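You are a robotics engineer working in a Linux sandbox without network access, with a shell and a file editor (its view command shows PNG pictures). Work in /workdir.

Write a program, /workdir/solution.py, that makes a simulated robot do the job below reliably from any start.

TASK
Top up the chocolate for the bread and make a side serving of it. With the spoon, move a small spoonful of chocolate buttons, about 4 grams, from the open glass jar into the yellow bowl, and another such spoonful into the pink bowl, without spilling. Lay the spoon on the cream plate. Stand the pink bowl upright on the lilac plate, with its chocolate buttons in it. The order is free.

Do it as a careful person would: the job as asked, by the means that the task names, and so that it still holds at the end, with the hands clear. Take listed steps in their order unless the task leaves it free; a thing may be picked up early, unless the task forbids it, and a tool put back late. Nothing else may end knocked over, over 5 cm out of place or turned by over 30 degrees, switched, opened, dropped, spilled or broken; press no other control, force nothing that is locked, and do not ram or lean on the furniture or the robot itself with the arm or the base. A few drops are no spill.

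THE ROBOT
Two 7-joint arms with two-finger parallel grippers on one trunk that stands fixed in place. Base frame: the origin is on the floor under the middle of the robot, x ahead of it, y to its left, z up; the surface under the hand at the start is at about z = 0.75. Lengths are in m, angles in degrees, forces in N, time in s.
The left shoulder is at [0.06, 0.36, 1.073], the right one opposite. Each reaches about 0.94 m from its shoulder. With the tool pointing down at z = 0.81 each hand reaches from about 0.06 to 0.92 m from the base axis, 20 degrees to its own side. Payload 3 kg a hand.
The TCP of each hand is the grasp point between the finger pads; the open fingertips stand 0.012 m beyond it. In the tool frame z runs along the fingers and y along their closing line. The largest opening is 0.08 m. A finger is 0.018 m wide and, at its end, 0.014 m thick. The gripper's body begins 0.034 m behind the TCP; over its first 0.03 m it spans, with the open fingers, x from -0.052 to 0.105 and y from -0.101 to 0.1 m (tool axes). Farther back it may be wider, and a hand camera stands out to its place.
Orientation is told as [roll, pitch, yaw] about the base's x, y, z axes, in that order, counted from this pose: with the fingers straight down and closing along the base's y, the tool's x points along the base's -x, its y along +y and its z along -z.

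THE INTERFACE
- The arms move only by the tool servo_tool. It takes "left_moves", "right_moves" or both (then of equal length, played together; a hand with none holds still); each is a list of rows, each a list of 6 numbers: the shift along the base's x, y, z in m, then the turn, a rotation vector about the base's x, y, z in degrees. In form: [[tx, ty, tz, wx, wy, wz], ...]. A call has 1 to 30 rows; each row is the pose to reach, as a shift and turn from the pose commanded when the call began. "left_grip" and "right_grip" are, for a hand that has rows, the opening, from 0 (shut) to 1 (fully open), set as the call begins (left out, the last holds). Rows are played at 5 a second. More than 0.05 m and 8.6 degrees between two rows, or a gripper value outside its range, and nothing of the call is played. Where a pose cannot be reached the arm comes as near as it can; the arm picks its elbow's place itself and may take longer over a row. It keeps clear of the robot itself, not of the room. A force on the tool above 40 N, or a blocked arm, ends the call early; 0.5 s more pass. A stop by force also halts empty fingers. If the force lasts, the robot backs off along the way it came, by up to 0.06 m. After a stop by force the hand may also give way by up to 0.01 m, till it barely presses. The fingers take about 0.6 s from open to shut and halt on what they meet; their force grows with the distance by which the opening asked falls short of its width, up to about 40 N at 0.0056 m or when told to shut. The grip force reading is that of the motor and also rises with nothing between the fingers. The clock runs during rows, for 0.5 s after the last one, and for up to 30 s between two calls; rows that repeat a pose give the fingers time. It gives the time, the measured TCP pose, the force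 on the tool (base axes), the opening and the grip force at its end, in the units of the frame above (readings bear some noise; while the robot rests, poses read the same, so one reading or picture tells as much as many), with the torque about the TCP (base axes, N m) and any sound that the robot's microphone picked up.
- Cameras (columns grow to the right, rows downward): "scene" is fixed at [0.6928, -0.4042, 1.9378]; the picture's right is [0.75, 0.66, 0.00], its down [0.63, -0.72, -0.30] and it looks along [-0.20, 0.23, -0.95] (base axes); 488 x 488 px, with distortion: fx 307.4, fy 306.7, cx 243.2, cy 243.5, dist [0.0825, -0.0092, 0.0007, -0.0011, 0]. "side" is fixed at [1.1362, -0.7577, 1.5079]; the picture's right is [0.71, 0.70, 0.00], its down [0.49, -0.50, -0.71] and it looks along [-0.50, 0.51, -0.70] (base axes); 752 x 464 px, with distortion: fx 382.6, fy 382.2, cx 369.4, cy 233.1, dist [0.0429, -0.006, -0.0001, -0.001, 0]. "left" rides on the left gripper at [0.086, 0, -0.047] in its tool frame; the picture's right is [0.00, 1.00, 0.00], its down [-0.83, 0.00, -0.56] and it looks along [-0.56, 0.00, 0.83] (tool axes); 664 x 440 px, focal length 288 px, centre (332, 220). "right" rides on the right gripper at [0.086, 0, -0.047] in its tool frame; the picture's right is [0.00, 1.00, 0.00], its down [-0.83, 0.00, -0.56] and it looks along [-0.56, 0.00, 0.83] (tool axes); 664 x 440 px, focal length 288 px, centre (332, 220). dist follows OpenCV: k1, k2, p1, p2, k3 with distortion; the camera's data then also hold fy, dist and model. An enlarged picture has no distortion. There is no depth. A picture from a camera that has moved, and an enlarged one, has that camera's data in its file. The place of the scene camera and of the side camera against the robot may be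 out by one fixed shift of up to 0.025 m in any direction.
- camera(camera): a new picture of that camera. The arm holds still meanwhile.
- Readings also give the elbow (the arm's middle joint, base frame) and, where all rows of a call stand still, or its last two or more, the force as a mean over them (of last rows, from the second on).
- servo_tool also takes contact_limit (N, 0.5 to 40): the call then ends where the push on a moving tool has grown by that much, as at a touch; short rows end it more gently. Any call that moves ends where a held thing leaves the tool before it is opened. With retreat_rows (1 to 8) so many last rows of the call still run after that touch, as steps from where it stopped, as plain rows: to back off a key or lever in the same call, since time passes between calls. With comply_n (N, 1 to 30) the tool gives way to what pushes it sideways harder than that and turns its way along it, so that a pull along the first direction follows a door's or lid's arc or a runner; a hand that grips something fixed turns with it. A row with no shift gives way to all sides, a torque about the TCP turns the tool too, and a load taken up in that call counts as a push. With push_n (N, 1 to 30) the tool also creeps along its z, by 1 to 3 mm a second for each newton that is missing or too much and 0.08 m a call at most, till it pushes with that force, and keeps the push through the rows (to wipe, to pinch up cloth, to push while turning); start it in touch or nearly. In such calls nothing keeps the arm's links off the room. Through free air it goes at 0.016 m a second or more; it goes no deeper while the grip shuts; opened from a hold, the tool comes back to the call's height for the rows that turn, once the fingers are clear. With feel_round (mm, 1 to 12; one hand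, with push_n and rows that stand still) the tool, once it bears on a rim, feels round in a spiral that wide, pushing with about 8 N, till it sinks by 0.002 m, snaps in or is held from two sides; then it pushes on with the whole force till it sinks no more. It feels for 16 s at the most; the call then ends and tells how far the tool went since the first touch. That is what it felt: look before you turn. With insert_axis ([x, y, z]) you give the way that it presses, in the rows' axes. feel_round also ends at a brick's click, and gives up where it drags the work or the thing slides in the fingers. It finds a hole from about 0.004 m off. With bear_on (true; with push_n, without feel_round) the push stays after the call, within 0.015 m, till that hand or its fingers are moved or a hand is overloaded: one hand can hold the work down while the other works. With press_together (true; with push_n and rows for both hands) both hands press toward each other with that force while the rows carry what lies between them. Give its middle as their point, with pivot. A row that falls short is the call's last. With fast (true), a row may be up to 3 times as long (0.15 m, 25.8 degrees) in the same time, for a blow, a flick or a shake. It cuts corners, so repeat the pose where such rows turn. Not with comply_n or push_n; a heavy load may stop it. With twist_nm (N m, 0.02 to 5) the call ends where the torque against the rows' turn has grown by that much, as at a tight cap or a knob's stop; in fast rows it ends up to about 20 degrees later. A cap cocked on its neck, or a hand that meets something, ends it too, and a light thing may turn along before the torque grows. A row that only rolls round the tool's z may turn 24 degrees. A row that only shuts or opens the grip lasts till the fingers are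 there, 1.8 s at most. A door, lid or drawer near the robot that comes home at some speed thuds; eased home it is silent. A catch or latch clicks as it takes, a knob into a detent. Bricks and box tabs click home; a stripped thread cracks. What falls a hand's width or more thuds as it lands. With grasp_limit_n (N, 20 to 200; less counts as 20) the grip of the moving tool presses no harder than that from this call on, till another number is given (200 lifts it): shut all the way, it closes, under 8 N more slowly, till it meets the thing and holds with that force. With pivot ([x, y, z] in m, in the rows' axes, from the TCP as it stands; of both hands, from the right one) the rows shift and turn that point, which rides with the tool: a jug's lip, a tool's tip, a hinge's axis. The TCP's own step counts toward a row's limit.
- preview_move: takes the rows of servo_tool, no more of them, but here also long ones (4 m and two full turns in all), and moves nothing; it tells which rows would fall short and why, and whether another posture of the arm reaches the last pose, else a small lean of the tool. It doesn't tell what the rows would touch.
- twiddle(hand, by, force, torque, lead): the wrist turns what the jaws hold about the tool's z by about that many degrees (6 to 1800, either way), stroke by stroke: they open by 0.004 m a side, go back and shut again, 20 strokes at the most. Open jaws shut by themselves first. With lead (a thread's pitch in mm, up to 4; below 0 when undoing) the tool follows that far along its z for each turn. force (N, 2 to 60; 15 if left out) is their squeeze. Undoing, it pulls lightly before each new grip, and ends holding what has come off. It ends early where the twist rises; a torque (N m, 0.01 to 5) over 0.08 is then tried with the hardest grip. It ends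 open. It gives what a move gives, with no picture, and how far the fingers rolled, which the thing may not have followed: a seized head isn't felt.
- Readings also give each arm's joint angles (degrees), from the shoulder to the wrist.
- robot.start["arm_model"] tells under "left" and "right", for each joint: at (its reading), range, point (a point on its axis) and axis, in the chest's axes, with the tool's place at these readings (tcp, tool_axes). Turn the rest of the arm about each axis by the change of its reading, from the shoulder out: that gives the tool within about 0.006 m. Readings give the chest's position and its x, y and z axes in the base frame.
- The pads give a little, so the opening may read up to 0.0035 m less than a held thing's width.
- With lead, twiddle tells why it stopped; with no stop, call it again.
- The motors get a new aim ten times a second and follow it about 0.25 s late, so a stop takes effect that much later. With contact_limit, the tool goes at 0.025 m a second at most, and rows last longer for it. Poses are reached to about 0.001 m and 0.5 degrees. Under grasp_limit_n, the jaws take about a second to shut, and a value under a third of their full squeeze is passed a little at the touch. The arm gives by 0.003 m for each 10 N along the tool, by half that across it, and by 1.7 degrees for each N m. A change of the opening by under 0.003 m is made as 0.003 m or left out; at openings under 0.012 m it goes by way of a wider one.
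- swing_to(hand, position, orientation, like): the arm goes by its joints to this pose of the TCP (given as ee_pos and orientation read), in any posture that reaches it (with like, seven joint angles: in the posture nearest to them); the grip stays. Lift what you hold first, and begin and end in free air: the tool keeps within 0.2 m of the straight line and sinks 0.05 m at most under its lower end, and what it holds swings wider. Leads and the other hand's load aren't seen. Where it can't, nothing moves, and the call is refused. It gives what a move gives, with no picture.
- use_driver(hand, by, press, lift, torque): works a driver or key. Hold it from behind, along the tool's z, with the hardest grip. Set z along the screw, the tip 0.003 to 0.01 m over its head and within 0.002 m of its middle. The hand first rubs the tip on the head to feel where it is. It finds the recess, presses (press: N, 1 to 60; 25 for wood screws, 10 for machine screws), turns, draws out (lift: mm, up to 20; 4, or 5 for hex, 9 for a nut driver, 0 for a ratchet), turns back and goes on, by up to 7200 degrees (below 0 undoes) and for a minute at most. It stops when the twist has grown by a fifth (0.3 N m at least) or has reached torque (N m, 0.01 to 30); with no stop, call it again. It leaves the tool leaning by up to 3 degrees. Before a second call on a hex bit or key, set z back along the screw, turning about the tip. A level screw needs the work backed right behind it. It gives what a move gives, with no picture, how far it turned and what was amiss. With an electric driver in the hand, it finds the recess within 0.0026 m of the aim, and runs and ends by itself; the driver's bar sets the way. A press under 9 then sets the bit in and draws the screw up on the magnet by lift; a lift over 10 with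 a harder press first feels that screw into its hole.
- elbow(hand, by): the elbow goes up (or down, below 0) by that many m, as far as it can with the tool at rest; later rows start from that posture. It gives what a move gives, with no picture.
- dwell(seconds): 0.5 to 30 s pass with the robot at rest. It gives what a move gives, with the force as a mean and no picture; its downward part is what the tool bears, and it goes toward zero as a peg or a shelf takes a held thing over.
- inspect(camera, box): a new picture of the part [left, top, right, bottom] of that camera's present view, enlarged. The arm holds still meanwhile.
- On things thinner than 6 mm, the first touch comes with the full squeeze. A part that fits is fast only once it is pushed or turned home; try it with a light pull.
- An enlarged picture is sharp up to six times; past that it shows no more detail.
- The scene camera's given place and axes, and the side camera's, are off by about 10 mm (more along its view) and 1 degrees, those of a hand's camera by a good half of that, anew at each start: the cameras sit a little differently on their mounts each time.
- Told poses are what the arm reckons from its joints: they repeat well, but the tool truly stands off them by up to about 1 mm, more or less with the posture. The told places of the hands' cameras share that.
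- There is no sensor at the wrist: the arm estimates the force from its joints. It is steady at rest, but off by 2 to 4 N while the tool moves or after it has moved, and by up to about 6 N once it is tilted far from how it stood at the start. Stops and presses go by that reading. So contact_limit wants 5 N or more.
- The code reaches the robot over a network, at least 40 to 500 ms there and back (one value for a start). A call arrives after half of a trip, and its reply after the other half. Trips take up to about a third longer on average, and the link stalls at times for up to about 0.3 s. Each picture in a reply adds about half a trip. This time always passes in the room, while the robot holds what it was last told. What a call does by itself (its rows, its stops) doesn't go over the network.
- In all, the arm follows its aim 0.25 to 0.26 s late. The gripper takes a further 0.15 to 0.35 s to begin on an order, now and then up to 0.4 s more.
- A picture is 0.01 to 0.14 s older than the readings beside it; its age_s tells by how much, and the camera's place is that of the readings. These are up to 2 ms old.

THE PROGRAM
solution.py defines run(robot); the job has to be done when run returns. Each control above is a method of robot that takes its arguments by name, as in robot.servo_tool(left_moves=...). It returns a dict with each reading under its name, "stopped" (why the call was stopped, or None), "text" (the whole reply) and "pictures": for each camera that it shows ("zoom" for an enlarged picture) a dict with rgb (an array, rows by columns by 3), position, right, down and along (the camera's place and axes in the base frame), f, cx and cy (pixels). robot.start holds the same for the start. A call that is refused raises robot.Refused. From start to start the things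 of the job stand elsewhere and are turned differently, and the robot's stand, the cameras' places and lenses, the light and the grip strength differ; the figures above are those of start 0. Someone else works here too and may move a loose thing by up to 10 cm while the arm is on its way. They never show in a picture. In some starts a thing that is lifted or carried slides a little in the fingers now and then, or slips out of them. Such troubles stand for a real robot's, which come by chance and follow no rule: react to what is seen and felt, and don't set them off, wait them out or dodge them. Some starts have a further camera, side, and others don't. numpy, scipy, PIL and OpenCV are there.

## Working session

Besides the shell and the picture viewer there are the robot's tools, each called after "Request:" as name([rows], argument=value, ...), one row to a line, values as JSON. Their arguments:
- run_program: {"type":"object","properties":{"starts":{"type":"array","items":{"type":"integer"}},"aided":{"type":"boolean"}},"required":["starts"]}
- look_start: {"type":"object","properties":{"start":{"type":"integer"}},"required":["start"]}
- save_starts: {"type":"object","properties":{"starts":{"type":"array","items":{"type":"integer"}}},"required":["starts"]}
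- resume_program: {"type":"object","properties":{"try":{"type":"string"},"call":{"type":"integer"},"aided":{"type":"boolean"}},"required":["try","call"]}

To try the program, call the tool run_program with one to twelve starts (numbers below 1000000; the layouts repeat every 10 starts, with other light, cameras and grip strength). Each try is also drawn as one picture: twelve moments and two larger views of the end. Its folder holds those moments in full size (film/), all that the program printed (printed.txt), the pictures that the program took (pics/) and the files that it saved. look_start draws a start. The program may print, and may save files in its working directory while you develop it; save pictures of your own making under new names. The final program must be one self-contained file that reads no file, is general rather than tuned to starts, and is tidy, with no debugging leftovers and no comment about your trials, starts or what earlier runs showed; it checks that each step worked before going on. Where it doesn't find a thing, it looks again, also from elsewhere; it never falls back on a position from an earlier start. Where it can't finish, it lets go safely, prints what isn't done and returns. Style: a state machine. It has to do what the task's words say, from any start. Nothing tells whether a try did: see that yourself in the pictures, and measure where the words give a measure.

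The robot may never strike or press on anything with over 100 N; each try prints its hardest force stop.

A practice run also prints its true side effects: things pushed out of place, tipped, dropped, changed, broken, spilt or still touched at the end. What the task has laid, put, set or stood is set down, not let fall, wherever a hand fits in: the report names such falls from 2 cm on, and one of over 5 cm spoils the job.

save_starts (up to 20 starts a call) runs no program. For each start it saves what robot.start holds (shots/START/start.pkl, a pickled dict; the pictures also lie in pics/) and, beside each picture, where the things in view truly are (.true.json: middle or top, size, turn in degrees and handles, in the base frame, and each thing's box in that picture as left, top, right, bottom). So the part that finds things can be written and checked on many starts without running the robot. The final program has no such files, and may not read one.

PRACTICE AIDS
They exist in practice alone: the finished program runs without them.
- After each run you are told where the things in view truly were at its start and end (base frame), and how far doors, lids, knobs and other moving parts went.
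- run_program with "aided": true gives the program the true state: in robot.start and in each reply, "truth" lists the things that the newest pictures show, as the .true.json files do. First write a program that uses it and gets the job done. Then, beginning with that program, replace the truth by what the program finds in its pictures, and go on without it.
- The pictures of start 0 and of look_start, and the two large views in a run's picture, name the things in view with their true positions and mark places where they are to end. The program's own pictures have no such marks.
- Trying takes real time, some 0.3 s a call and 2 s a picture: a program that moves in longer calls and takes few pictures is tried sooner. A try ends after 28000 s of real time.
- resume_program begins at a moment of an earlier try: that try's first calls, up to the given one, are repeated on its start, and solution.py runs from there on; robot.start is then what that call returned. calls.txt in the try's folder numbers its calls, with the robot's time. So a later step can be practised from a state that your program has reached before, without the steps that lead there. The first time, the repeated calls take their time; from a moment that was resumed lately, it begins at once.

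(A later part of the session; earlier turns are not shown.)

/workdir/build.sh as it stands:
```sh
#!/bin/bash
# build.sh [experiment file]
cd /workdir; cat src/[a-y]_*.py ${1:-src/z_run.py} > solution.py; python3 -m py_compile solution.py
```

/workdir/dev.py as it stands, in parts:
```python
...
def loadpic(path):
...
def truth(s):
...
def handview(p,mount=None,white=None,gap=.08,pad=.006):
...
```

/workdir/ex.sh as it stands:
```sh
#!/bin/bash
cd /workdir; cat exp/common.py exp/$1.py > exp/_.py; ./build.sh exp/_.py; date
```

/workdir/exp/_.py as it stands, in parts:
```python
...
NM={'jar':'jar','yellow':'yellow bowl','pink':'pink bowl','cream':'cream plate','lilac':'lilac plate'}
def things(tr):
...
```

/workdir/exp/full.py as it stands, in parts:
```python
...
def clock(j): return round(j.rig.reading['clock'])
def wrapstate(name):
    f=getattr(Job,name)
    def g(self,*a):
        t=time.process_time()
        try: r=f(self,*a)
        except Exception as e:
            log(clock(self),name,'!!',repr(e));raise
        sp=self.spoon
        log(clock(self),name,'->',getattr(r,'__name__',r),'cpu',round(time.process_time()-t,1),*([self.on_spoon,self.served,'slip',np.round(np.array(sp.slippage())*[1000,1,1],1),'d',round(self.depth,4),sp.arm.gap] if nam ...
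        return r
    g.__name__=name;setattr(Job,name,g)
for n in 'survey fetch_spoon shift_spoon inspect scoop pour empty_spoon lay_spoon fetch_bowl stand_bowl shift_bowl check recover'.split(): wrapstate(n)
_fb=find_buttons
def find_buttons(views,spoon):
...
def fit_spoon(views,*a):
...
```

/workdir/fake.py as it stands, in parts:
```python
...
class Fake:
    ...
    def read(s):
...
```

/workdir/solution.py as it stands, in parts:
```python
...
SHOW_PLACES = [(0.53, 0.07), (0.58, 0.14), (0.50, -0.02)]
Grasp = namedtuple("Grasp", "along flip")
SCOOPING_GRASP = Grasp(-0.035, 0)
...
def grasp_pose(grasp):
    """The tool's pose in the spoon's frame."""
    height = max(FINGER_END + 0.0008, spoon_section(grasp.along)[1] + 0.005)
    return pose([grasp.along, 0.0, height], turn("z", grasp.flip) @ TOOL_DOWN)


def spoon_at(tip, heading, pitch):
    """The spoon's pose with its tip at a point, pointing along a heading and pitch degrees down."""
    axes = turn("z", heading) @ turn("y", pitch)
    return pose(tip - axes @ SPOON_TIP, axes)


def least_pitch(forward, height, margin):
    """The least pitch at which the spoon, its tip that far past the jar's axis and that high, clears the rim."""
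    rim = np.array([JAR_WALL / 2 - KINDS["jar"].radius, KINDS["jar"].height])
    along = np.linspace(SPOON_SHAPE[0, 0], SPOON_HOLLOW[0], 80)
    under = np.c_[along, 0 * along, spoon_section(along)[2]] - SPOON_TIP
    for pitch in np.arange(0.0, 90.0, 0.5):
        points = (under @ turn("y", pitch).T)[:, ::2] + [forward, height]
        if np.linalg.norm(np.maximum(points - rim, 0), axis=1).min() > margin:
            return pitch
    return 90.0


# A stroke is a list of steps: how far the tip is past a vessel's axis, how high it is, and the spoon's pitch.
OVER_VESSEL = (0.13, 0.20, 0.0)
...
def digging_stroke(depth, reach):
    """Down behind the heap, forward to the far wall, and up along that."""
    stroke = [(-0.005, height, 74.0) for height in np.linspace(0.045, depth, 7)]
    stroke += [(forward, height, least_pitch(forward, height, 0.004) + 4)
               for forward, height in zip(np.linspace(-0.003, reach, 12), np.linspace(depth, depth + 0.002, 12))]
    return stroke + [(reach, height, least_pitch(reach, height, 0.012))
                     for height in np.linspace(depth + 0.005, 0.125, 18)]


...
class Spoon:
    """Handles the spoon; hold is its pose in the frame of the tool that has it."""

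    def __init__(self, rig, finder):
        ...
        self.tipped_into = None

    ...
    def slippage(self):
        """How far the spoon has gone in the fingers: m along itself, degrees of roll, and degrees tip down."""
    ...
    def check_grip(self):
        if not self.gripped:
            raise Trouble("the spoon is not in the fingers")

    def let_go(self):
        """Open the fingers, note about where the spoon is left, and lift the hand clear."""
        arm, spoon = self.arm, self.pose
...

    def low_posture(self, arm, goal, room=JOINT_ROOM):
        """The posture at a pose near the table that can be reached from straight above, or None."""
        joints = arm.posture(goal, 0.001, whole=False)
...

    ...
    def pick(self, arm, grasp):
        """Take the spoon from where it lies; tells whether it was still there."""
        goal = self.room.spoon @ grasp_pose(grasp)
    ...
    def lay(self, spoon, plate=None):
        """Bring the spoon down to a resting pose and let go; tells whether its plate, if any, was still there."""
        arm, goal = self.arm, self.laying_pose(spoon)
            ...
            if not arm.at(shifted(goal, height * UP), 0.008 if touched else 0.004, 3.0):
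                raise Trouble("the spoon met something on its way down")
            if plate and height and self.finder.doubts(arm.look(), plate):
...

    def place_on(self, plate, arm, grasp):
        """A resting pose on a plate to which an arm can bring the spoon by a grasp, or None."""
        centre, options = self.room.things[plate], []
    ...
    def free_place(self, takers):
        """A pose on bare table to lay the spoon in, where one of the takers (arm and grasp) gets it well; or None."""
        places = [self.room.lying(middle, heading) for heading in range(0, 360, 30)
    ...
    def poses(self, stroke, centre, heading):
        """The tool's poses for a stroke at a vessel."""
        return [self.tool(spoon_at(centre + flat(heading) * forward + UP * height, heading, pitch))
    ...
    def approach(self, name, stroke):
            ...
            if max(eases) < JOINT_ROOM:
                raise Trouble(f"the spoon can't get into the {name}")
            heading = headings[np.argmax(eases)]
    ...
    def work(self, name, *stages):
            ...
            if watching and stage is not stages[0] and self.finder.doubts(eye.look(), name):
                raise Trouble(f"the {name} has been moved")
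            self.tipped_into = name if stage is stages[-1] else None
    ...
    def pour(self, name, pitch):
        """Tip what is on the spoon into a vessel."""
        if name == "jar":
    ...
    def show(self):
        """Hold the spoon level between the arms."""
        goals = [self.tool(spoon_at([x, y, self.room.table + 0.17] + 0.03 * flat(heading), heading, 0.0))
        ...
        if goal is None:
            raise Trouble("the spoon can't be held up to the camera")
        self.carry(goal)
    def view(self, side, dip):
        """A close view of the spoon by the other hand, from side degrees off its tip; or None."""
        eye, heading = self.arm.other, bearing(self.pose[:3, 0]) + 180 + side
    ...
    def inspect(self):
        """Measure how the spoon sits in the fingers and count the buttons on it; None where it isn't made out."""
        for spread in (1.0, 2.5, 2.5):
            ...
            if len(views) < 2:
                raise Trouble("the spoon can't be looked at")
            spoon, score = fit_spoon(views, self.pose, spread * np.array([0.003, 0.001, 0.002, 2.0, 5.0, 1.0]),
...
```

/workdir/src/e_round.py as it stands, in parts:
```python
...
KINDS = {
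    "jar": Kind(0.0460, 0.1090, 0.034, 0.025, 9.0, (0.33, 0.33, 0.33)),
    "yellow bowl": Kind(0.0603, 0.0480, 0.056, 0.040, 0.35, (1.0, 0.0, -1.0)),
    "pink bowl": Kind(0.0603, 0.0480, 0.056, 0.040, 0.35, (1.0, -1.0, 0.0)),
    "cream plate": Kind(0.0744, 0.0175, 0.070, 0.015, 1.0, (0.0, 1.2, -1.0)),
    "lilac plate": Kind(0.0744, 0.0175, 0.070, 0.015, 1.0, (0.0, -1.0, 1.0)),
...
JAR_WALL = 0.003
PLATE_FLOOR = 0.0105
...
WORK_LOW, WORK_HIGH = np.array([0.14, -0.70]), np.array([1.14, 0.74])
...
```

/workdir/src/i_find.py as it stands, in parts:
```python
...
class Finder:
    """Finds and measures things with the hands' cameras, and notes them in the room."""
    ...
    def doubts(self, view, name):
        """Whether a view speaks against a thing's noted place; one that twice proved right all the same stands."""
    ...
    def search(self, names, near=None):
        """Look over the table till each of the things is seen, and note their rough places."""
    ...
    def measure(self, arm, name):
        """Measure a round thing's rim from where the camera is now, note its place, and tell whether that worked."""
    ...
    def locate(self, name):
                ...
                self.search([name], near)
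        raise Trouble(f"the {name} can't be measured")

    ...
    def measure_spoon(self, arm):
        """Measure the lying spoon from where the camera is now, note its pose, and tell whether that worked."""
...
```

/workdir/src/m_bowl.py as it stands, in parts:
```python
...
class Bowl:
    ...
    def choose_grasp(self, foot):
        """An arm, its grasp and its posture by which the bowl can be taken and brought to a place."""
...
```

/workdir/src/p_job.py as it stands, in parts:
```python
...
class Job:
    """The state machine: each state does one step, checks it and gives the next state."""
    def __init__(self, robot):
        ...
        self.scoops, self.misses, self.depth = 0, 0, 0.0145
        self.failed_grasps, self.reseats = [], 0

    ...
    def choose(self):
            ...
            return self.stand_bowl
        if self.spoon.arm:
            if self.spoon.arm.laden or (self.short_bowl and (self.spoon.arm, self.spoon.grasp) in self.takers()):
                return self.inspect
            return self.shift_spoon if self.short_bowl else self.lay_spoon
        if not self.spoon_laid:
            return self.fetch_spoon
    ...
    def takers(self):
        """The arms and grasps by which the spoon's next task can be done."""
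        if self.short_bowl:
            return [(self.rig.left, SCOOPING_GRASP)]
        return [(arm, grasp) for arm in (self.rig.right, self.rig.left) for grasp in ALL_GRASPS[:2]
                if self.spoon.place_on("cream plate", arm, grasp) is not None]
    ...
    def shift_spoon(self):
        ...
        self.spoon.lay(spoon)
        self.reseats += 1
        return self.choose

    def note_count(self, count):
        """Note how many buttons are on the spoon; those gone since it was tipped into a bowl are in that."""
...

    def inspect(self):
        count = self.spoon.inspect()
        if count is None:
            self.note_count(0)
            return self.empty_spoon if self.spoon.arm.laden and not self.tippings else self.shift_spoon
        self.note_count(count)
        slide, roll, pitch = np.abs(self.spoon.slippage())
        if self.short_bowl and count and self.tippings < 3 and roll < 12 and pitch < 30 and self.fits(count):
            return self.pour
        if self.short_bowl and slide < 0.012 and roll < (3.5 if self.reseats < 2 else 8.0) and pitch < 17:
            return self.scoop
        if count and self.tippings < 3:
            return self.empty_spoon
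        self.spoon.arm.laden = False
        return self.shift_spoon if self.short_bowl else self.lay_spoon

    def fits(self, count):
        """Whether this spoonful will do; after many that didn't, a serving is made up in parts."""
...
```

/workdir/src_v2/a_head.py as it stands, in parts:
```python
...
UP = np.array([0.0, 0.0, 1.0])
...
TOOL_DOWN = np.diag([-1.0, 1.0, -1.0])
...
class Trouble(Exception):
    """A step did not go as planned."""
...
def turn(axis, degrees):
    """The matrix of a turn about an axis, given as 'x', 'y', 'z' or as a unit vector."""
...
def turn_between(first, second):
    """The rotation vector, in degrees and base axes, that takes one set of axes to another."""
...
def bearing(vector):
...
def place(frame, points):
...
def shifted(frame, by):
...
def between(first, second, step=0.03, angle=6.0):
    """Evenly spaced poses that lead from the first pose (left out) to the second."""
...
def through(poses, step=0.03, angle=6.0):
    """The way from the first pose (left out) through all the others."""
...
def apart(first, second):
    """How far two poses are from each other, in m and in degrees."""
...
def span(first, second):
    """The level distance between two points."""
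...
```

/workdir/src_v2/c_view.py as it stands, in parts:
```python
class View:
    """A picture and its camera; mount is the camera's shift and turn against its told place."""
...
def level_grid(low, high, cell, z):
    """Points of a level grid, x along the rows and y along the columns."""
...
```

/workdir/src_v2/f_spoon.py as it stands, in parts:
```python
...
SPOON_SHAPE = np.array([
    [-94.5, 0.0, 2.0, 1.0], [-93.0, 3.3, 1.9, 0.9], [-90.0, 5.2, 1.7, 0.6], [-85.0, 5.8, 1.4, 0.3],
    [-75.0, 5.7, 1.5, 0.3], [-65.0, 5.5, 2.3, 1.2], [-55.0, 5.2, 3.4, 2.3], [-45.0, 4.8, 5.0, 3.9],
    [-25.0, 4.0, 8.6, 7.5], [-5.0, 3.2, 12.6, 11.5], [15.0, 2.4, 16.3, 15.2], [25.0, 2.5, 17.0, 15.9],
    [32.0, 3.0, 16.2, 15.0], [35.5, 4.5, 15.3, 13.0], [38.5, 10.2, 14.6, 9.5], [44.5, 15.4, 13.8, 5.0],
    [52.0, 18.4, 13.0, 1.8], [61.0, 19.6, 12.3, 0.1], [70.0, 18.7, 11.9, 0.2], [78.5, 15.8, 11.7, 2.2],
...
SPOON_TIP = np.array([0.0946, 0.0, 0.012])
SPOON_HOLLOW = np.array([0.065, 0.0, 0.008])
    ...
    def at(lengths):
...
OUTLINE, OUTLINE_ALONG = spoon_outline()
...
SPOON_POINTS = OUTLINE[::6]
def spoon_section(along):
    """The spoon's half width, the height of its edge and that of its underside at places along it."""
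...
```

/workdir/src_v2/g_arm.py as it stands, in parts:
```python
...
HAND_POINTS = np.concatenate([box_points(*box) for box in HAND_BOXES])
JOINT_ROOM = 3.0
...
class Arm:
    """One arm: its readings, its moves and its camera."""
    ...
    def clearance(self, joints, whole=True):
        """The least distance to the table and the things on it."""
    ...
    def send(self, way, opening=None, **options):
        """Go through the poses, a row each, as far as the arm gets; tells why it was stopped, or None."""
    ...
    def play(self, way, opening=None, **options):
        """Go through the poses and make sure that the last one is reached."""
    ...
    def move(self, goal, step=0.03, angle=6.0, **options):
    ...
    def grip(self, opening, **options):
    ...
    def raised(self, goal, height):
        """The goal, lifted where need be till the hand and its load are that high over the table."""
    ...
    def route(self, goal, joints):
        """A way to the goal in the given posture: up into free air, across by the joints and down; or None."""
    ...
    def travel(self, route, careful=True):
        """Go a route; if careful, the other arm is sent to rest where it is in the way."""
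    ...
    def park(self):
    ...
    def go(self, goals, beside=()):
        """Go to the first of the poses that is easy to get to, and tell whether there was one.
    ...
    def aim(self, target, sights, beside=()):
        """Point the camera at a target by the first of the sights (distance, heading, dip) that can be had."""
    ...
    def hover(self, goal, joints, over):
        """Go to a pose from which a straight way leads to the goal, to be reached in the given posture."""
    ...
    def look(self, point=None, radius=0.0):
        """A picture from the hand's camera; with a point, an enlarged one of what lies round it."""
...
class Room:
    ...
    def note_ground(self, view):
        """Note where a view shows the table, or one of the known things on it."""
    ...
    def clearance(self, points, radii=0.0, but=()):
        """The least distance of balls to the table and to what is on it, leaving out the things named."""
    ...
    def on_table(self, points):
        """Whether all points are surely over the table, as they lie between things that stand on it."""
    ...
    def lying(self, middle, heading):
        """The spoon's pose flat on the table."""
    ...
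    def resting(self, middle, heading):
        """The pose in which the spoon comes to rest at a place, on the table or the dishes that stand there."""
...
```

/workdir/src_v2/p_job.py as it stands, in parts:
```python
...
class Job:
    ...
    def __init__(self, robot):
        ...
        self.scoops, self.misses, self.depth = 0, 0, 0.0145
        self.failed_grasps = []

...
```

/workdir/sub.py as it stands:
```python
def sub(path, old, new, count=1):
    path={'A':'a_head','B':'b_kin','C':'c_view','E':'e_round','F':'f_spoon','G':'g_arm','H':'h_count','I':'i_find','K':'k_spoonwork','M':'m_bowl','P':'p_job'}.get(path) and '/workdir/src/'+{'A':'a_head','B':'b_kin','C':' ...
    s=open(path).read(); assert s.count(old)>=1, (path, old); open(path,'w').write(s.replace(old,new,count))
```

```bash
cd /workdir && rm -rf src_v2 && cp -r src src_v2 && cat > src/k_spoonwork.py <<'E'


FINGER_END = 0.012
CARRY_HEIGHT = 0.235
SHOW_HEADING = -85.0
SHOW_PLACES = [(0.53, 0.07), (0.58, 0.14), (0.50, -0.02)]
# A grasp: where along the spoon it is, and how the hand is turned. Edge grasps come from above; the flat one
# comes from behind and takes the handle by its faces, so that the spoon can neither sag nor roll.
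Grasp = namedtuple("Grasp", "along flip")
FLAT_GRASP = Grasp(-0.077, None)
GIVING_GRASPS = [Grasp(0.014, 180), Grasp(0.014, 0)]
EDGE_GRASPS = GIVING_GRASPS + [Grasp(along, flip) for along in (-0.012, 0.061, -0.04) for flip in (0, 180)]


def grasp_pose(grasp):
    """The tool's pose in the spoon's frame."""
    if grasp == FLAT_GRASP:
        return pose([grasp.along, 0.0, 0.001], turn("y", 88.5) @ turn("z", -90))
    height = max(FINGER_END + 0.0008, spoon_section(grasp.along)[1] + 0.005)
    return pose([grasp.along, 0.0, height], turn("z", grasp.flip) @ TOOL_DOWN)


def drawn_back(tool, distance):
    return shifted(tool, -distance * tool[:3, 2])


def spoon_at(tip, heading, pitch):
    """The spoon's pose with its tip at a point, pointing along a heading and pitch degrees down."""
    axes = turn("z", heading) @ turn("y", pitch)
    return pose(tip - axes @ SPOON_TIP, axes)


def least_pitch(forward, height, margin):
    """The least pitch at which the spoon, its tip that far past the jar's axis and that high, clears the rim."""
    rim = np.array([JAR_WALL / 2 - KINDS["jar"].radius, KINDS["jar"].height])
    along = np.linspace(SPOON_SHAPE[0, 0], SPOON_HOLLOW[0], 80)
    under = np.c_[along, 0 * along, spoon_section(along)[2]] - SPOON_TIP
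    for pitch in np.arange(0.0, 90.0, 0.5):
        points = (under @ turn("y", pitch).T)[:, ::2] + [forward, height]
        if np.linalg.norm(np.maximum(points - rim, 0), axis=1).min() > margin:
            return pitch
    return 90.0


# A stroke is a list of steps: how far the tip is past a vessel's axis, how high it is, and the spoon's pitch.
BEFORE_VESSEL = (-0.05, CARRY_HEIGHT, 0.0)
OVER_JAR = (-0.01, 0.135, 76.0)
TO_JAR = [(0.025, 0.20, 0.0), (0.02, 0.135, 12.0)]
INTO_JAR = [(0.015, 0.115, 18.0), (0.01, 0.09, 35.0), (0.005, 0.07, 52.0), (-0.005, 0.055, 76.0), OVER_JAR]
OUT_OF_JAR = [(0.035, 0.17, 0.0), (0.03, 0.25, -15.0), (0.03, 0.25, -15.0), (0.03, CARRY_HEIGHT, 0.0)]
TO_BOWL = [(0.025, 0.20, 0.0), (0.02, 0.11, 15.0)]
INTO_BOWL = [(0.015, 0.06, 26.0), (0.008, 0.035, 33.0)]


def digging_stroke(depth, reach):
    """Down behind the heap, forward to the far wall, and up along that."""
    stroke = [(-0.005, height, 74.0) for height in np.linspace(0.045, depth, 7)]
    stroke += [(forward, height, least_pitch(forward, height, 0.004) + 4)
               for forward, height in zip(np.linspace(-0.003, reach, 12), np.linspace(depth, depth + 0.002, 12))]
    return stroke + [(reach, height, max(12.0, least_pitch(reach, height, 0.012)))
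                     for height in np.linspace(depth + 0.005, 0.125, 18)]


def tipping_stroke(pitch):
    """Tip the spoon out low in a bowl, jog it, and bring it up again."""
    jog = [(0.0, 0.028, pitch), (0.0, 0.028, pitch), (0.0, 0.04, pitch)]
    return [(0.0, 0.028, 45.0)] + jog * 2 + [(0.0, 0.05, 72.0), (0.005, 0.09, 45.0), (0.025, CARRY_HEIGHT, 0.0)]


class Spoon:
    """Handles the spoon; hold is its pose in the frame of the tool that has it."""

    def __init__(self, rig, finder):
        self.rig, self.room, self.finder = rig, rig.room, finder
        self.arm, self.grasp, self.hold = None, None, None
        self.tipped_into = None

    @property
    def pose(self):
        return self.arm.pose @ self.hold

    @property
    def flat(self):
        return self.arm is not None and self.grasp == FLAT_GRASP

    @property
    def gripped(self):
        if self.flat:
            return self.arm.gap < 0.004
        width = 2 * spoon_section(self.grasp.along)[0]
        return max(0.002, width - 0.01) < self.arm.gap < width + 0.006

    @property
    def seated(self):
        """Whether the spoon sits well enough in the flat grasp to work with."""
        slip = grasp_pose(self.grasp) @ self.hold
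        along, aside, _ = place(slip, [self.grasp.along, 0.0, 0.001]) - [self.grasp.along, 0.0, 0.0]
        return abs(along) < 0.011 and abs(aside) < 0.007 and abs(bearing(slip[:3, 0])) < 15

    def tool(self, spoon):
        return spoon @ np.linalg.inv(self.hold)

    def note_hold(self, arm, grasp, hold):
        """Note which hand has the spoon, if any, and how."""
        if self.arm not in (None, arm):
            self.arm.load, self.arm.laden = np.zeros((0, 3)), False
        self.arm, self.grasp, self.hold = arm, grasp, hold
        if arm:
            arm.load = place(hold, SPOON_POINTS - 0.004 * UP)

    def check_grip(self):
        if not self.gripped:
            raise Trouble("the spoon is not in the fingers")

    def let_go(self):
        """Open the fingers, note about where the spoon is left, and lift the hand clear."""
        arm, spoon = self.arm, self.pose
        arm.grip(arm.gap + 0.02)
        self.room.spoon = self.room.resting(spoon[:3, 3], bearing(spoon[:3, 0]))
        self.note_hold(None, None, None)
        arm.send(between(arm.pose, arm.raised(arm.pose, 0.09), 0.015))
        arm.grip(0.08)

    def low_posture(self, arm, goal, room=JOINT_ROOM):
        """The posture at a pose near the table that can be reached from straight above, or None."""
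        joints = arm.posture(goal, 0.001, whole=False)
        if joints is None or arm.ease(joints, between(goal, shifted(goal, 0.17 * UP)), 0.0) < room:
            return None
        return joints

    def can_take(self, arm, grasp, spoon, room=JOINT_ROOM):
        return self.low_posture(arm, spoon @ grasp_pose(grasp), room) is not None

    def pick(self, arm, grasp):
        """Take the spoon from where it lies; tells whether it was still there."""
        goal = self.room.spoon @ grasp_pose(grasp)
        arm.hover(goal, self.low_posture(arm, goal), shifted(goal, 0.07 * UP))
        if not self.finder.measure_spoon(arm):
            return False
        spoon = self.room.spoon
        moved, turned = apart(goal, spoon @ grasp_pose(grasp))
        if moved > 0.01 or turned > 6:
            return False
        goal = spoon @ grasp_pose(grasp)
        arm.move(shifted(goal, 0.03 * UP), opening=2 * spoon_section(grasp.along)[0] + 0.026)
        arm.move(goal, 0.006, contact_limit=8)
        arm.grip(0.0)
        arm.grip(0.0)
        hold = np.linalg.inv(arm.pose) @ spoon
        hold[1, 3], self.room.spoon = 0.0, None
        self.note_hold(arm, grasp, hold)
        self.check_grip()
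        arm.move(shifted(arm.pose, 0.03 * UP), 0.006)
        arm.move(arm.raised(arm.pose, 0.15), 0.02)
        self.check_grip()
        return True

    def laying_pose(self, spoon):
        return shifted(spoon @ grasp_pose(self.grasp), 0.002 * UP)

    def lay(self, spoon, plate=None):
        """Bring the spoon down to a resting pose and let go; tells whether its plate, if any, was still there."""
        arm, goal = self.arm, self.laying_pose(spoon)
        arm.hover(goal, self.low_posture(arm, goal), shifted(goal, 0.09 * UP))
        self.check_grip()
        for height, step in ((0.045, 0.015), (0.006, 0.005), (0.0, 0.0008)):
            touched = arm.send(between(arm.pose, shifted(goal, height * UP), step), contact_limit=7)
            self.check_grip()
            if not arm.at(shifted(goal, height * UP), 0.008 if touched else 0.004, 3.0):
                raise Trouble("the spoon met something on its way down")
            if plate and height and self.finder.doubts(arm.look(), plate):
                arm.move(arm.raised(arm.pose, 0.15), 0.015)
                return False
        self.let_go()
        return True

    def place_on(self, plate, arm, grasp):
        """A resting pose on a plate to which an arm can bring the spoon by a grasp, or None."""
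        centre, options = self.room.things[plate], []
        for heading in range(0, 360, 15):
            spoon = self.room.resting(centre - 0.024 * flat(heading), heading)
            joints = self.low_posture(arm, spoon @ grasp_pose(grasp))
            free = self.room.clearance(place(spoon, SPOON_POINTS) + 0.01 * UP, but=(plate, "spoon"))
            if joints is not None and free > 0.015:
                options.append((min(arm.chain.room(joints), 15) + 500 * min(arm.clearance(joints, False), 0.03), heading, spoon))
        return max(options)[2] if options else None

    def free_place(self, takers):
        """A pose on bare table to lay the spoon in, where one of the takers (arm and grasp) gets it well; or None."""
        places = [self.room.lying(middle, heading) for heading in range(0, 360, 30)
                  for middle in level_grid(WORK_LOW, WORK_HIGH, 0.03, 0.0).reshape(-1, 3)]
        spots = np.array([place(spoon, SPOON_POINTS) for spoon in places])
        places = [spoon for spoon, sure in zip(places, self.room.on_table(spots)) if sure]
        places.sort(key=lambda spoon: max(span(spoon[:3, 3], arm.chain.shoulder) for arm in (self.arm, takers[0][0])) * 0.5
                    + span(spoon[:3, 3], self.pose[:3, 3]))
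        for margin, room in ((0.035, 10.0), (0.02, 5.0)):
            for spoon in places:
                goal = self.laying_pose(spoon)
                if (self.room.clearance(place(spoon, SPOON_POINTS) * [1, 1, 0] + UP * (self.room.table + margin + 0.001)) > margin
                        and self.room.clearance(place(goal, HAND_POINTS)) > margin - 0.015
                        and self.low_posture(self.arm, goal) is not None
                        and any(self.can_take(arm, grasp, spoon, room) for arm, grasp in takers)):
                    return spoon
        return None

    def ease(self, way):
        """The least room in the joints on straight ways from where the holding arm is through some poses."""
        return self.arm.ease(self.arm.joints, through([self.arm.pose] + way, 0.04, 12.0), 0.003)

    def meeting(self, grasp):
        """The spoon's pose and the giving arm's posture, for the other hand to take it by a grasp."""
        giver, taker, options = self.arm, self.arm.other, []
        for x, y in SHOW_PLACES:
            for heading in SHOW_HEADING + np.array([0, -20, 20]):
                spoon = spoon_at([x, y, self.room.table + 0.14] + 0.08 * flat(heading), heading, 35.0)
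                giving, taking = giver.posture(self.tool(spoon)), taker.posture(spoon @ grasp_pose(grasp))
                if giving is not None and taking is not None:
                    ease = self.ease([self.tool(spoon)]) if self.flat else giver.chain.room(giving)
                    options.append((min(ease, taker.chain.room(taking), 25.0), -len(options), spoon, giving))
        if not options or max(options)[0] < JOINT_ROOM:
            raise Trouble("the hands can't meet")
        return max(options)[2:]

    def hand_over(self, grasp):
        """Pass the spoon to the other hand, which takes it by the grasp."""
        giver, taker = self.arm, self.arm.other
        spoon, posture = self.meeting(grasp)
        if self.flat:
            giver.move(self.tool(spoon))
        else:
            giver.travel(giver.route(self.tool(spoon), posture))
        self.check_grip()
        goal = self.pose @ grasp_pose(grasp)
        if not taker.go((drawn_back(goal, distance) for distance in (0.12, 0.16, 0.2)), beside=[giver.joints]):
            taker.park()
            raise Trouble(f"the {taker.side} hand can't get to the spoon")
        taker.send(between(taker.pose, drawn_back(goal, 0.04), 0.02), 0.034)
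        stopped = taker.send(between(taker.pose, goal, 0.005) + [goal], contact_limit=7)
        self.check_grip()
        if stopped or not taker.at(goal, 0.003, 2.0):
            taker.send(between(taker.pose, drawn_back(goal, 0.12), 0.02))
            raise Trouble(f"the {taker.side} hand didn't get round the spoon")
        taker.grip(0.0)
        taker.grip(0.0)
        giver.grip(0.03)
        self.note_hold(taker, grasp, np.linalg.inv(grasp_pose(grasp)))
        giver.send(between(giver.pose, drawn_back(giver.pose, 0.12), 0.015))
        giver.grip(0.08)
        self.check_grip()

    def poses(self, stroke, centre, heading):
        """The tool's poses for a stroke at a vessel."""
        return [self.tool(spoon_at(centre + flat(heading) * forward + UP * height, heading, pitch))
                for forward, height, pitch in stroke]

    def level(self):
        """The tool's poses that bring the spoon straight up out of whatever it is in, and level it."""
        tip, heading = place(self.pose, SPOON_TIP), bearing(self.pose[:3, 1]) - 90
        out = shifted(self.arm.pose, UP * max(0.0, self.room.table + 0.14 - tip[2]))
        return [out, self.tool(spoon_at(np.r_[tip[:2], self.room.table + CARRY_HEIGHT], heading, 0.0))]

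    def withdraw(self):
        way = self.level() if self.flat else [self.arm.raised(self.arm.pose, 0.15)]
        self.arm.send(through([self.arm.pose] + way, 0.015, 4.0))

    def approach(self, name, stroke, exactly):
        """Go to where a stroke at a vessel begins, see to that one's place, and give a heading for the stroke."""
        for _ in range(6):
            centre = self.room.things[name]
            headings, eases = sorted(range(-180, 0, 10), key=lambda heading: abs(heading - SHOW_HEADING)), []
            for heading in headings:
                eases.append(min(self.ease(self.poses(stroke, centre, heading)), 20.0))
                if eases[-1] == 20.0:
                    break
            if max(eases) < JOINT_ROOM:
                raise Trouble(f"the spoon can't get into the {name}")
            heading = headings[np.argmax(eases)]
            self.arm.move(self.poses(stroke, centre, heading)[0], 0.02, 5.0)
            if not exactly and not self.finder.doubts(self.arm.look(), name):
                return heading
            found = self.finder.measure(self.arm, name)
            if span(centre, self.room.things[name]) < 0.015:
                if found:
                    return heading
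                self.finder.search([name], centre)
        raise Trouble(f"the {name} can't be measured")

    def work(self, name, start, *stages):
        """Make a stroke at a vessel; between its stages the camera checks that the vessel is still there."""
        stroke = [step for stage in stages for step in stage]
        heading = self.approach(name, [start] + stroke[::2] + stroke[-1:], exactly=start == OVER_JAR)
        for stage in stages:
            if stage is not stages[0] and self.finder.doubts(self.arm.look(), name):
                raise Trouble(f"the {name} has been moved")
            self.arm.laden, self.tipped_into = True, name if stage is stages[-1] else None
            self.arm.play(through([self.arm.pose] + self.poses(stage, self.room.things[name], heading), 0.02, 4.5))
            self.check_grip()

    def scoop(self, depth, reach):
        """Tip what is on the spoon back into the jar and take a new spoonful."""
        if self.arm.laden:
            self.work("jar", BEFORE_VESSEL, TO_JAR, INTO_JAR)
        self.work("jar", OVER_JAR, [(-0.005, 0.06, 74.0)], digging_stroke(depth, reach) + OUT_OF_JAR)

    def pour(self, name, pitch):
        """Tip what is on the spoon into a vessel."""
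        if name == "jar":
            self.work(name, BEFORE_VESSEL, TO_JAR, INTO_JAR + [(0.02, CARRY_HEIGHT, 0.0)])
        else:
            self.work(name, BEFORE_VESSEL, TO_BOWL, INTO_BOWL, tipping_stroke(pitch))

    def show(self):
        """Hold the spoon level between the arms."""
        goals = [self.tool(spoon_at([x, y, self.room.table + CARRY_HEIGHT] + 0.03 * flat(heading), heading, 0.0))
                 for x, y in SHOW_PLACES for heading in SHOW_HEADING + np.array([0, -25, 25])]
        goal = next((goal for goal in goals if self.ease([goal]) > 2 * JOINT_ROOM), None)
        if goal is None:
            raise Trouble("the spoon can't be held up to the camera")
        self.arm.move(goal, 0.02, 5.0)

    def view(self, side, dip):
        """A close view of the spoon by the other hand, from side degrees off its tip; or None."""
        eye, heading = self.arm.other, bearing(self.pose[:3, 0]) + 180 + side
        sights = [(distance, heading + by, dip - lower) for lower, by in ((0, 0), (5, 0), (5, -0.25 * side), (10, 0))
                  for distance in (0.26, 0.32)]
        if not eye.aim(place(self.pose, SPOON_HOLLOW), sights, beside=[self.arm.joints]):
            return None
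        return eye.look(place(self.pose, [0.045, 0.0, 0.01]), 0.05)

    def inspect(self):
        """Measure how the spoon sits in the fingers and count the buttons on it; None where it isn't made out."""
        for spread in (1.0, 2.5, 2.5):
            self.show()
            views = [view for view in (self.view(*sight) for sight in ((-65, 62), (0, 72), (65, 62))) if view]
            if len(views) < 2:
                raise Trouble("the spoon can't be looked at")
            spoon, score = fit_spoon(views, self.pose, spread * np.array([0.003, 0.002, 0.001, 2.0, 2.0, 3.0]),
                                     np.array([FLAT_GRASP.along, 0.0, 0.001]), OUTLINE[:, 0] > -0.02)
            if score > 0.2:
                moved = np.linalg.norm(place(spoon, SPOON_TIP) - place(self.pose, SPOON_TIP))
                self.note_hold(self.arm, self.grasp, np.linalg.inv(self.arm.pose) @ spoon)
                if moved < 0.025:
                    count = len(find_buttons(views, spoon))
                    self.arm.laden = count > 0
                    return count
        return None
E
cat > ed.py <<'E'
from sub import sub
s=open('src/p_job.py').read()
a=s.index("        if self.spoon.arm:\n            if self.spoon.arm.laden");b=s.index("        if not self.spoon_laid:")
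s=s[:a]+'''        if self.spoon.flat:
            return self.inspect if self.short_bowl or self.spoon.arm.laden else self.hand_back
        if self.spoon.arm and self.short_bowl:
            return self.hand_over if (self.spoon.arm, self.spoon.grasp) in self.takers() else self.shift_spoon
        if self.spoon.arm:
            return self.lay_spoon
'''+s[b:]
s=s.replace("return [(self.rig.left, SCOOPING_GRASP)]","return [(self.rig.right, grasp) for grasp in GIVING_GRASPS]").replace("ALL_GRASPS[:2]","GIVING_GRASPS").replace("ALL_GRASPS","EDGE_GRASPS")
s=s.replace("        self.reseats += 1\n","").replace("self.failed_grasps, self.reseats = [], 0","self.failed_grasps = []")
a=s.index("    def inspect(self):");b=s.index("    def fits(")
s=s[:a]+'''    def inspect(self):
        count = self.spoon.inspect()
        if count is None:
            self.note_count(0)
            self.spoon.let_go()
            return self.choose
        self.note_count(count)
        if self.short_bowl and count and self.tippings < 3 and self.fits(count):
            return self.pour
        if self.short_bowl and self.spoon.seated:
            return self.scoop
        if count and self.tippings < 3:
            return self.empty_spoon
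        return self.hand_back

'''+s[b:]
s=s.replace('''    def note_count(''','''    def hand_over(self):
        self.spoon.hand_over(FLAT_GRASP)
        return self.choose

    def hand_back(self):
        grasps = [grasp for arm, grasp in self.takers() if arm is self.spoon.arm.other]
        self.spoon.hand_over((grasps + GIVING_GRASPS)[0])
        return self.choose

    def note_count(''')
open('src/p_job.py','w').write(s)
s=open('exp/full.py').read()
s=s.replace("np.round(np.array(sp.slippage())*[1000,1,1],1)","slip(sp)").replace("shift_spoon inspect","shift_spoon hand_over hand_back inspect").replace("[(sp.arm.side,tuple(sp.grasp))] if name=='fetch_spoon'","[sp.arm.side,tuple(sp.grasp),sp.arm.gap] if name in('fetch_spoon','hand_over','hand_back')")
s=s.replace("def wrapstate","""def slip(sp):
    if not sp.arm: return None
    S=grasp_pose(sp.grasp)@sp.hold;p=np.array([sp.grasp.along,0,.001]);return np.r_[(place(S,p)-p)*1000,turn_between(np.eye(3),S[:3,:3])].round(1).tolist()
def wrapstate""")
open('exp/full.py','w').write(s)
E
python3 ed.py && cat > t8.py <<'E'
from fake import *
import time
from multiprocessing import Pool
def job_for(n):
    job=Job(Fake(n));T=truth(n);room=job.room
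    for k,N in NM.items(): room.things[N]=np.array([*T[k]['centre'][:2],.75])
    room.spoon=pose([*T['spoon']['centre'][:2],.75],turn('z',T['spoon']['yaw']))
    s=10+n
    wh={k:View(loadpic(f'runs/007_start{s}/pics/000_{k}')).white for k in('left','right')}
    for f in [f[:-4] for f in sorted(glob.glob(f'runs/007_start{s}/pics/*.png'))]:
        k=f.split('_')[-1]
        if k in wh and '/000_' not in f: room.note_ground(handview(loadpic(f),None,wh[k]))
    return job
def hold(job,arm,g):
    job.spoon.note_hold(arm,g,np.linalg.inv(grasp_pose(g)));job.room.spoon=None
def one(n,k=0):
    job=job_for(n);sp=job.spoon;room=job.room;L,R=job.rig.left,job.rig.right;o=[n];t=time.process_time()
    Arm.look=lambda *a:1;Finder.doubts=lambda *a:False;Finder.measure=lambda *a:True;Spoon.check_grip=lambda s:None
    ap=Spoon.approach
    def approach(s,name,stroke,exactly):
        h=ap(s,name,stroke,exactly);o.append('%s%d/%d'%(name[0],h,s.ease(s.poses(stroke,room.things[name],h))));return h
    sp.approach=lambda *a,**k:approach(sp,*a,**k)
    def views():
        sp.show();o.append('v'+''.join('+' if sp.view(*s) else '-' for s in((-65, 62), (0, 72), (65, 62))))
    try:
        S=room.spoon
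        o+=[''.join(a.side[0] if sp.can_take(a,g,S) else '-' for g in EDGE_GRASPS for a in(L,R))]
        if not any(sp.can_take(a,g,S) for a,g in job.takers()):
            arm,g=next((a,g) for g in EDGE_GRASPS for a in(L,R) if sp.can_take(a,g,S));hold(job,arm,g)
            f=sp.free_place(job.takers());o+=['free',None if f is None else (f[:2,3].round(2).tolist(),round(bearing(f[:3,0])))]
        hold(job,R,GIVING_GRASPS[n%2 ^ k]);sp.hand_over(FLAT_GRASP);o+=['h',round(bearing(sp.pose[:3,0])),round(L.chain.room(L.joints))]
        views();sp.scoop(.014,.04);views();sp.scoop(.014,.04);views();sp.pour('yellow bowl',88);views();L.laden=False;sp.scoop(.014,.04);views();sp.pour('pink bowl',88);views();L.laden=False
        job.served={k:5 for k in job.served};job.hand_back();p=sp.place_on('cream plate',R,sp.grasp);o+=['plate',sp.grasp.flip,round(bearing(p[:3,0]))];sp.lay(p)
        foot=room.things['lilac plate']+UP*PLATE_FLOOR
        arm,g,j=job.bowl.choose_grasp(foot);o+=['bowl',arm.side]
    except Trouble as e: o+=[e]
    return ' '.join(map(str,o+[round(time.process_time()-t)]))
if __name__=='__main__':
    for l in Pool(2).starmap(one,[(n,k) for k in(0,1) for n in range(10)]): print(l)
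E
OMP_NUM_THREADS=1 python3 t8.py
```

```text
multiprocessing.pool.RemoteTraceback: 
"""
Traceback (most recent call last):
  File "/workdir/t8.py", line 33, in one
    job.served={k:5 for k in job.served};job.hand_back();p=sp.place_on('cream plate',R,sp.grasp);o+=['plate',sp.grasp.flip,round(bearing(p[:3,0]))];sp.lay(p)
                                                                                                                                         ~^^^^^^
TypeError: 'NoneType' object is not subscriptable
"""

The above exception was the direct cause of the following exception:

Traceback (most recent call last):
  File "/workdir/t8.py", line 39, in <module>
    for l in Pool(2).starmap(one,[(n,k) for k in(0,1) for n in range(10)]): print(l)
             ~~~~~~~~~~~~~~~^^^^^^^^^^^^^^^^^^^^^^^^^^^^^^^^^^^^^^^^^^^^^^
TypeError: 'NoneType' object is not subscriptable
```

```bash
cd /workdir && sed -i "s/except Trouble as e: o+=\[e\]/except (Trouble,TypeError) as e: o+=[e]/" t8.py && OMP_NUM_THREADS=1 python3 t8.py
```

```text
0 l-lrlrl-l-l-lrlr h -85 35 v+++ j-90/41 v+++ j-90/35 j-90/41 v+++ y-90/44 v+++ j-90/39 v+++ p-100/25 v+++ plate 180 -15 bowl right 5
1 lrlrlrlrlrlrlrlr h -85 35 v+++ j-90/30 v+++ j-80/37 j-90/30 v+++ y-90/51 v+++ j-90/30 v+++ p-110/22 v+++ plate 180 -15 bowl right 7
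2 ----lr-r----lr-r free ([0.5, -0.22], 30) h -85 35 v+++ j-90/33 v+++ j-90/36 j-90/33 v+++ y-110/55 v+++ j-90/33 v+++ p-100/25 v+++ plate 180 -15 bowl right 6
3 lrlrl-lrlrlr---- h -85 35 v+++ j-90/45 v+++ j-90/51 j-90/45 v+++ y-90/25 v+++ j-90/45 v+++ p-100/27 v+++ plate 180 -15 bowl right 5
4 lr-r-rlr-rl--rlr h -85 35 v+++ j-90/45 v+++ j-90/48 j-90/44 v+++ y-80/46 v+++ j-90/43 v+++ p-100/21 v+++ plate 180 -15 bowl right 6
5 -rlrlr-rlr-r-r-r h -85 35 v+++ j-90/36 v+++ j-90/27 j-90/36 v+++ y-90/52 v+++ j-90/34 v+++ p-100/27 v+++ plate 180 -15 bowl right 7
6 lrlrlr-rlrlrlr-r h -85 35 v+++ j-90/43 v+++ j-90/31 j-90/43 v+++ y-90/53 v+++ j-90/42 v+++ p-90/21 v+++ plate 180 -15 bowl right 6
7 lrlrlrlrlrlrlrlr h -85 35 v+++ j-90/45 v+++ j-90/50 j-90/44 v+++ y-80/45 v+++ j-90/42 v+++ p-100/26 v+++ plate 180 -15 bowl right 9
8 lrlrlrlrlrl-lrlr h -85 35 v+++ j-90/43 v+++ j-90/48 j-90/43 v+++ y-120/43 v+++ j-90/43 v+++ p-120/23 v+++ plate 180 45 bowl right 7
9 ---r-r-------r-r h -85 35 v+++ j-90/43 v+++ j-90/35 j-90/43 v+++ y-90/25 v+++ j-90/43 v+++ p-140/24 v+++ 'NoneType' object is not subscriptable 5
0 l-lrlrl-l-l-lrlr h -85 35 v+++ j-90/41 v+++ j-90/35 j-90/41 v+++ y-90/44 v+++ j-90/39 v+++ p-100/25 v+++ plate 180 -15 bowl right 6
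1 lrlrlrlrlrlrlrlr h -85 35 v+++ j-90/30 v+++ j-80/37 j-90/30 v+++ y-90/51 v+++ j-90/30 v+++ p-110/22 v+++ plate 180 -15 bowl right 6
2 ----lr-r----lr-r free ([0.5, -0.22], 30) h -85 35 v+++ j-90/33 v+++ j-90/36 j-90/33 v+++ y-110/55 v+++ j-90/33 v+++ p-100/25 v+++ plate 180 -15 bowl right 6
3 lrlrl-lrlrlr---- h -85 35 v+++ j-90/45 v+++ j-90/51 j-90/45 v+++ y-90/25 v+++ j-90/45 v+++ p-100/27 v+++ plate 180 -15 bowl right 5
4 lr-r-rlr-rl--rlr h -85 35 v+++ j-90/45 v+++ j-90/48 j-90/44 v+++ y-80/46 v+++ j-90/43 v+++ p-100/21 v+++ plate 180 -15 bowl right 6
5 -rlrlr-rlr-r-r-r h -85 35 v+++ j-90/36 v+++ j-90/27 j-90/36 v+++ y-90/52 v+++ j-90/34 v+++ p-100/27 v+++ plate 180 -15 bowl right 7
6 lrlrlr-rlrlrlr-r h -85 35 v+++ j-90/43 v+++ j-90/31 j-90/43 v+++ y-90/53 v+++ j-90/42 v+++ p-90/21 v+++ plate 180 -15 bowl right 6
7 lrlrlrlrlrlrlrlr h -85 35 v+++ j-90/45 v+++ j-90/50 j-90/44 v+++ y-80/45 v+++ j-90/42 v+++ p-100/26 v+++ plate 180 -15 bowl right 8
8 lrlrlrlrlrl-lrlr h -85 35 v+++ j-90/43 v+++ j-90/48 j-90/43 v+++ y-120/43 v+++ j-90/43 v+++ p-120/23 v+++ plate 180 45 bowl right 7
9 ---r-r-------r-r h -85 35 v+++ j-90/43 v+++ j-90/35 j-90/43 v+++ y-90/25 v+++ j-90/43 v+++ p-140/24 v+++ 'NoneType' object is not subscriptable 5
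```

```bash
cd /workdir && ./ex.sh full
```

```text
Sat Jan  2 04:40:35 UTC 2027
```

Request:
run_program(starts=[7], aided=true)

```text
start 7: the program ran to its end; ended at 1445 s after 846 calls; force stops 0; side effects: spilled 4 ml or g; something was spilt; picture: runs/018_start7/film.png
truly, at the start (base frame, m): spoon middle [0.416, 0.23, 0.759], turned 18.0 degrees; glass jar middle [0.678, 0.238, 0.804], turned 34.0 degrees; yellow bowl middle [0.632, -0.018, 0.775], turned -44.0 degrees; pink bowl middle [0.388, -0.086, 0.775], turned 39.0 degrees; plate middle [0.452, -0.317, 0.759], turned 123.0 degrees; plate middle [0.935, -0.288, 0.759], turned -3.0 degrees; chocolate chip middle [0.628, -0.053, 0.773], turned 21.0 degrees; chocolate chip middle [0.614, -0.052, 0.767], turned -81.0 degrees; chocolate chip middle [0.626, -0.043, 0.769], turned 112.0 degrees; chocolate chip middle [0.618, -0.045, 0.764], turned 28.0 degrees; chocolate chip middle [0.636, -0.05, 0.759], turned -123.0 degrees; chocolate chip middle [0.607, 0.001, 0.76], turned 13.0 degrees; chocolate chip middle [0.649, -0.046, 0.76], turned 25.0 degrees; chocolate chip middle [0.629, -0.04, 0.759], turned -84.0 degrees; chocolate chip middle [0.612, -0.039, 0.76], turned -139.0 degrees; chocolate chip middle [0.641, -0.041, 0.762], turned -158.0 degrees
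truly, at the end (base frame, m): spoon middle [0.432, -0.31, 0.772], turned -13.0 degrees; glass jar middle [0.678, 0.235, 0.804], turned 34.0 degrees; yellow bowl middle [0.632, -0.018, 0.775], turned -44.0 degrees; pink bowl middle [0.937, -0.289, 0.785], turned 160.0 degrees; plate middle [0.452, -0.317, 0.759], turned 123.0 degrees; plate middle [0.935, -0.288, 0.759], turned -3.0 degrees
truly, parts that move: kitchen scale tare button slides from 0 (shut) to 2 (open) mm: -0 at the start, -0 to -0 on the way, -0 at the end
fetch_spoon: the right arm was stopped: stopped in row 7 (right hand): the held thing left the tool; the commanded pose is now the measured one
lay_spoon: the cream plate can't be measured
lay_spoon: the cream plate can't be measured
lay_spoon: the cream plate can't be measured
lay_spoon: the cream plate can't be measured
lay_spoon: the cream plate can't be measured
lay_spoon: the right arm was stopped: stopped (right hand): the held thing left the tool; the commanded pose is now the measured one
fetch_spoon: the spoon is not in the fingers
fetch_spoon: the spoon is not in the fingers
fetch_spoon: the spoon is not in the fingers
Done: the yellow bowl got about 3.5 g
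Done: the pink bowl got about 3.5 g
Done: laying the spoon on the cream plate
Done: standing the pink bowl on the lilac plate
```

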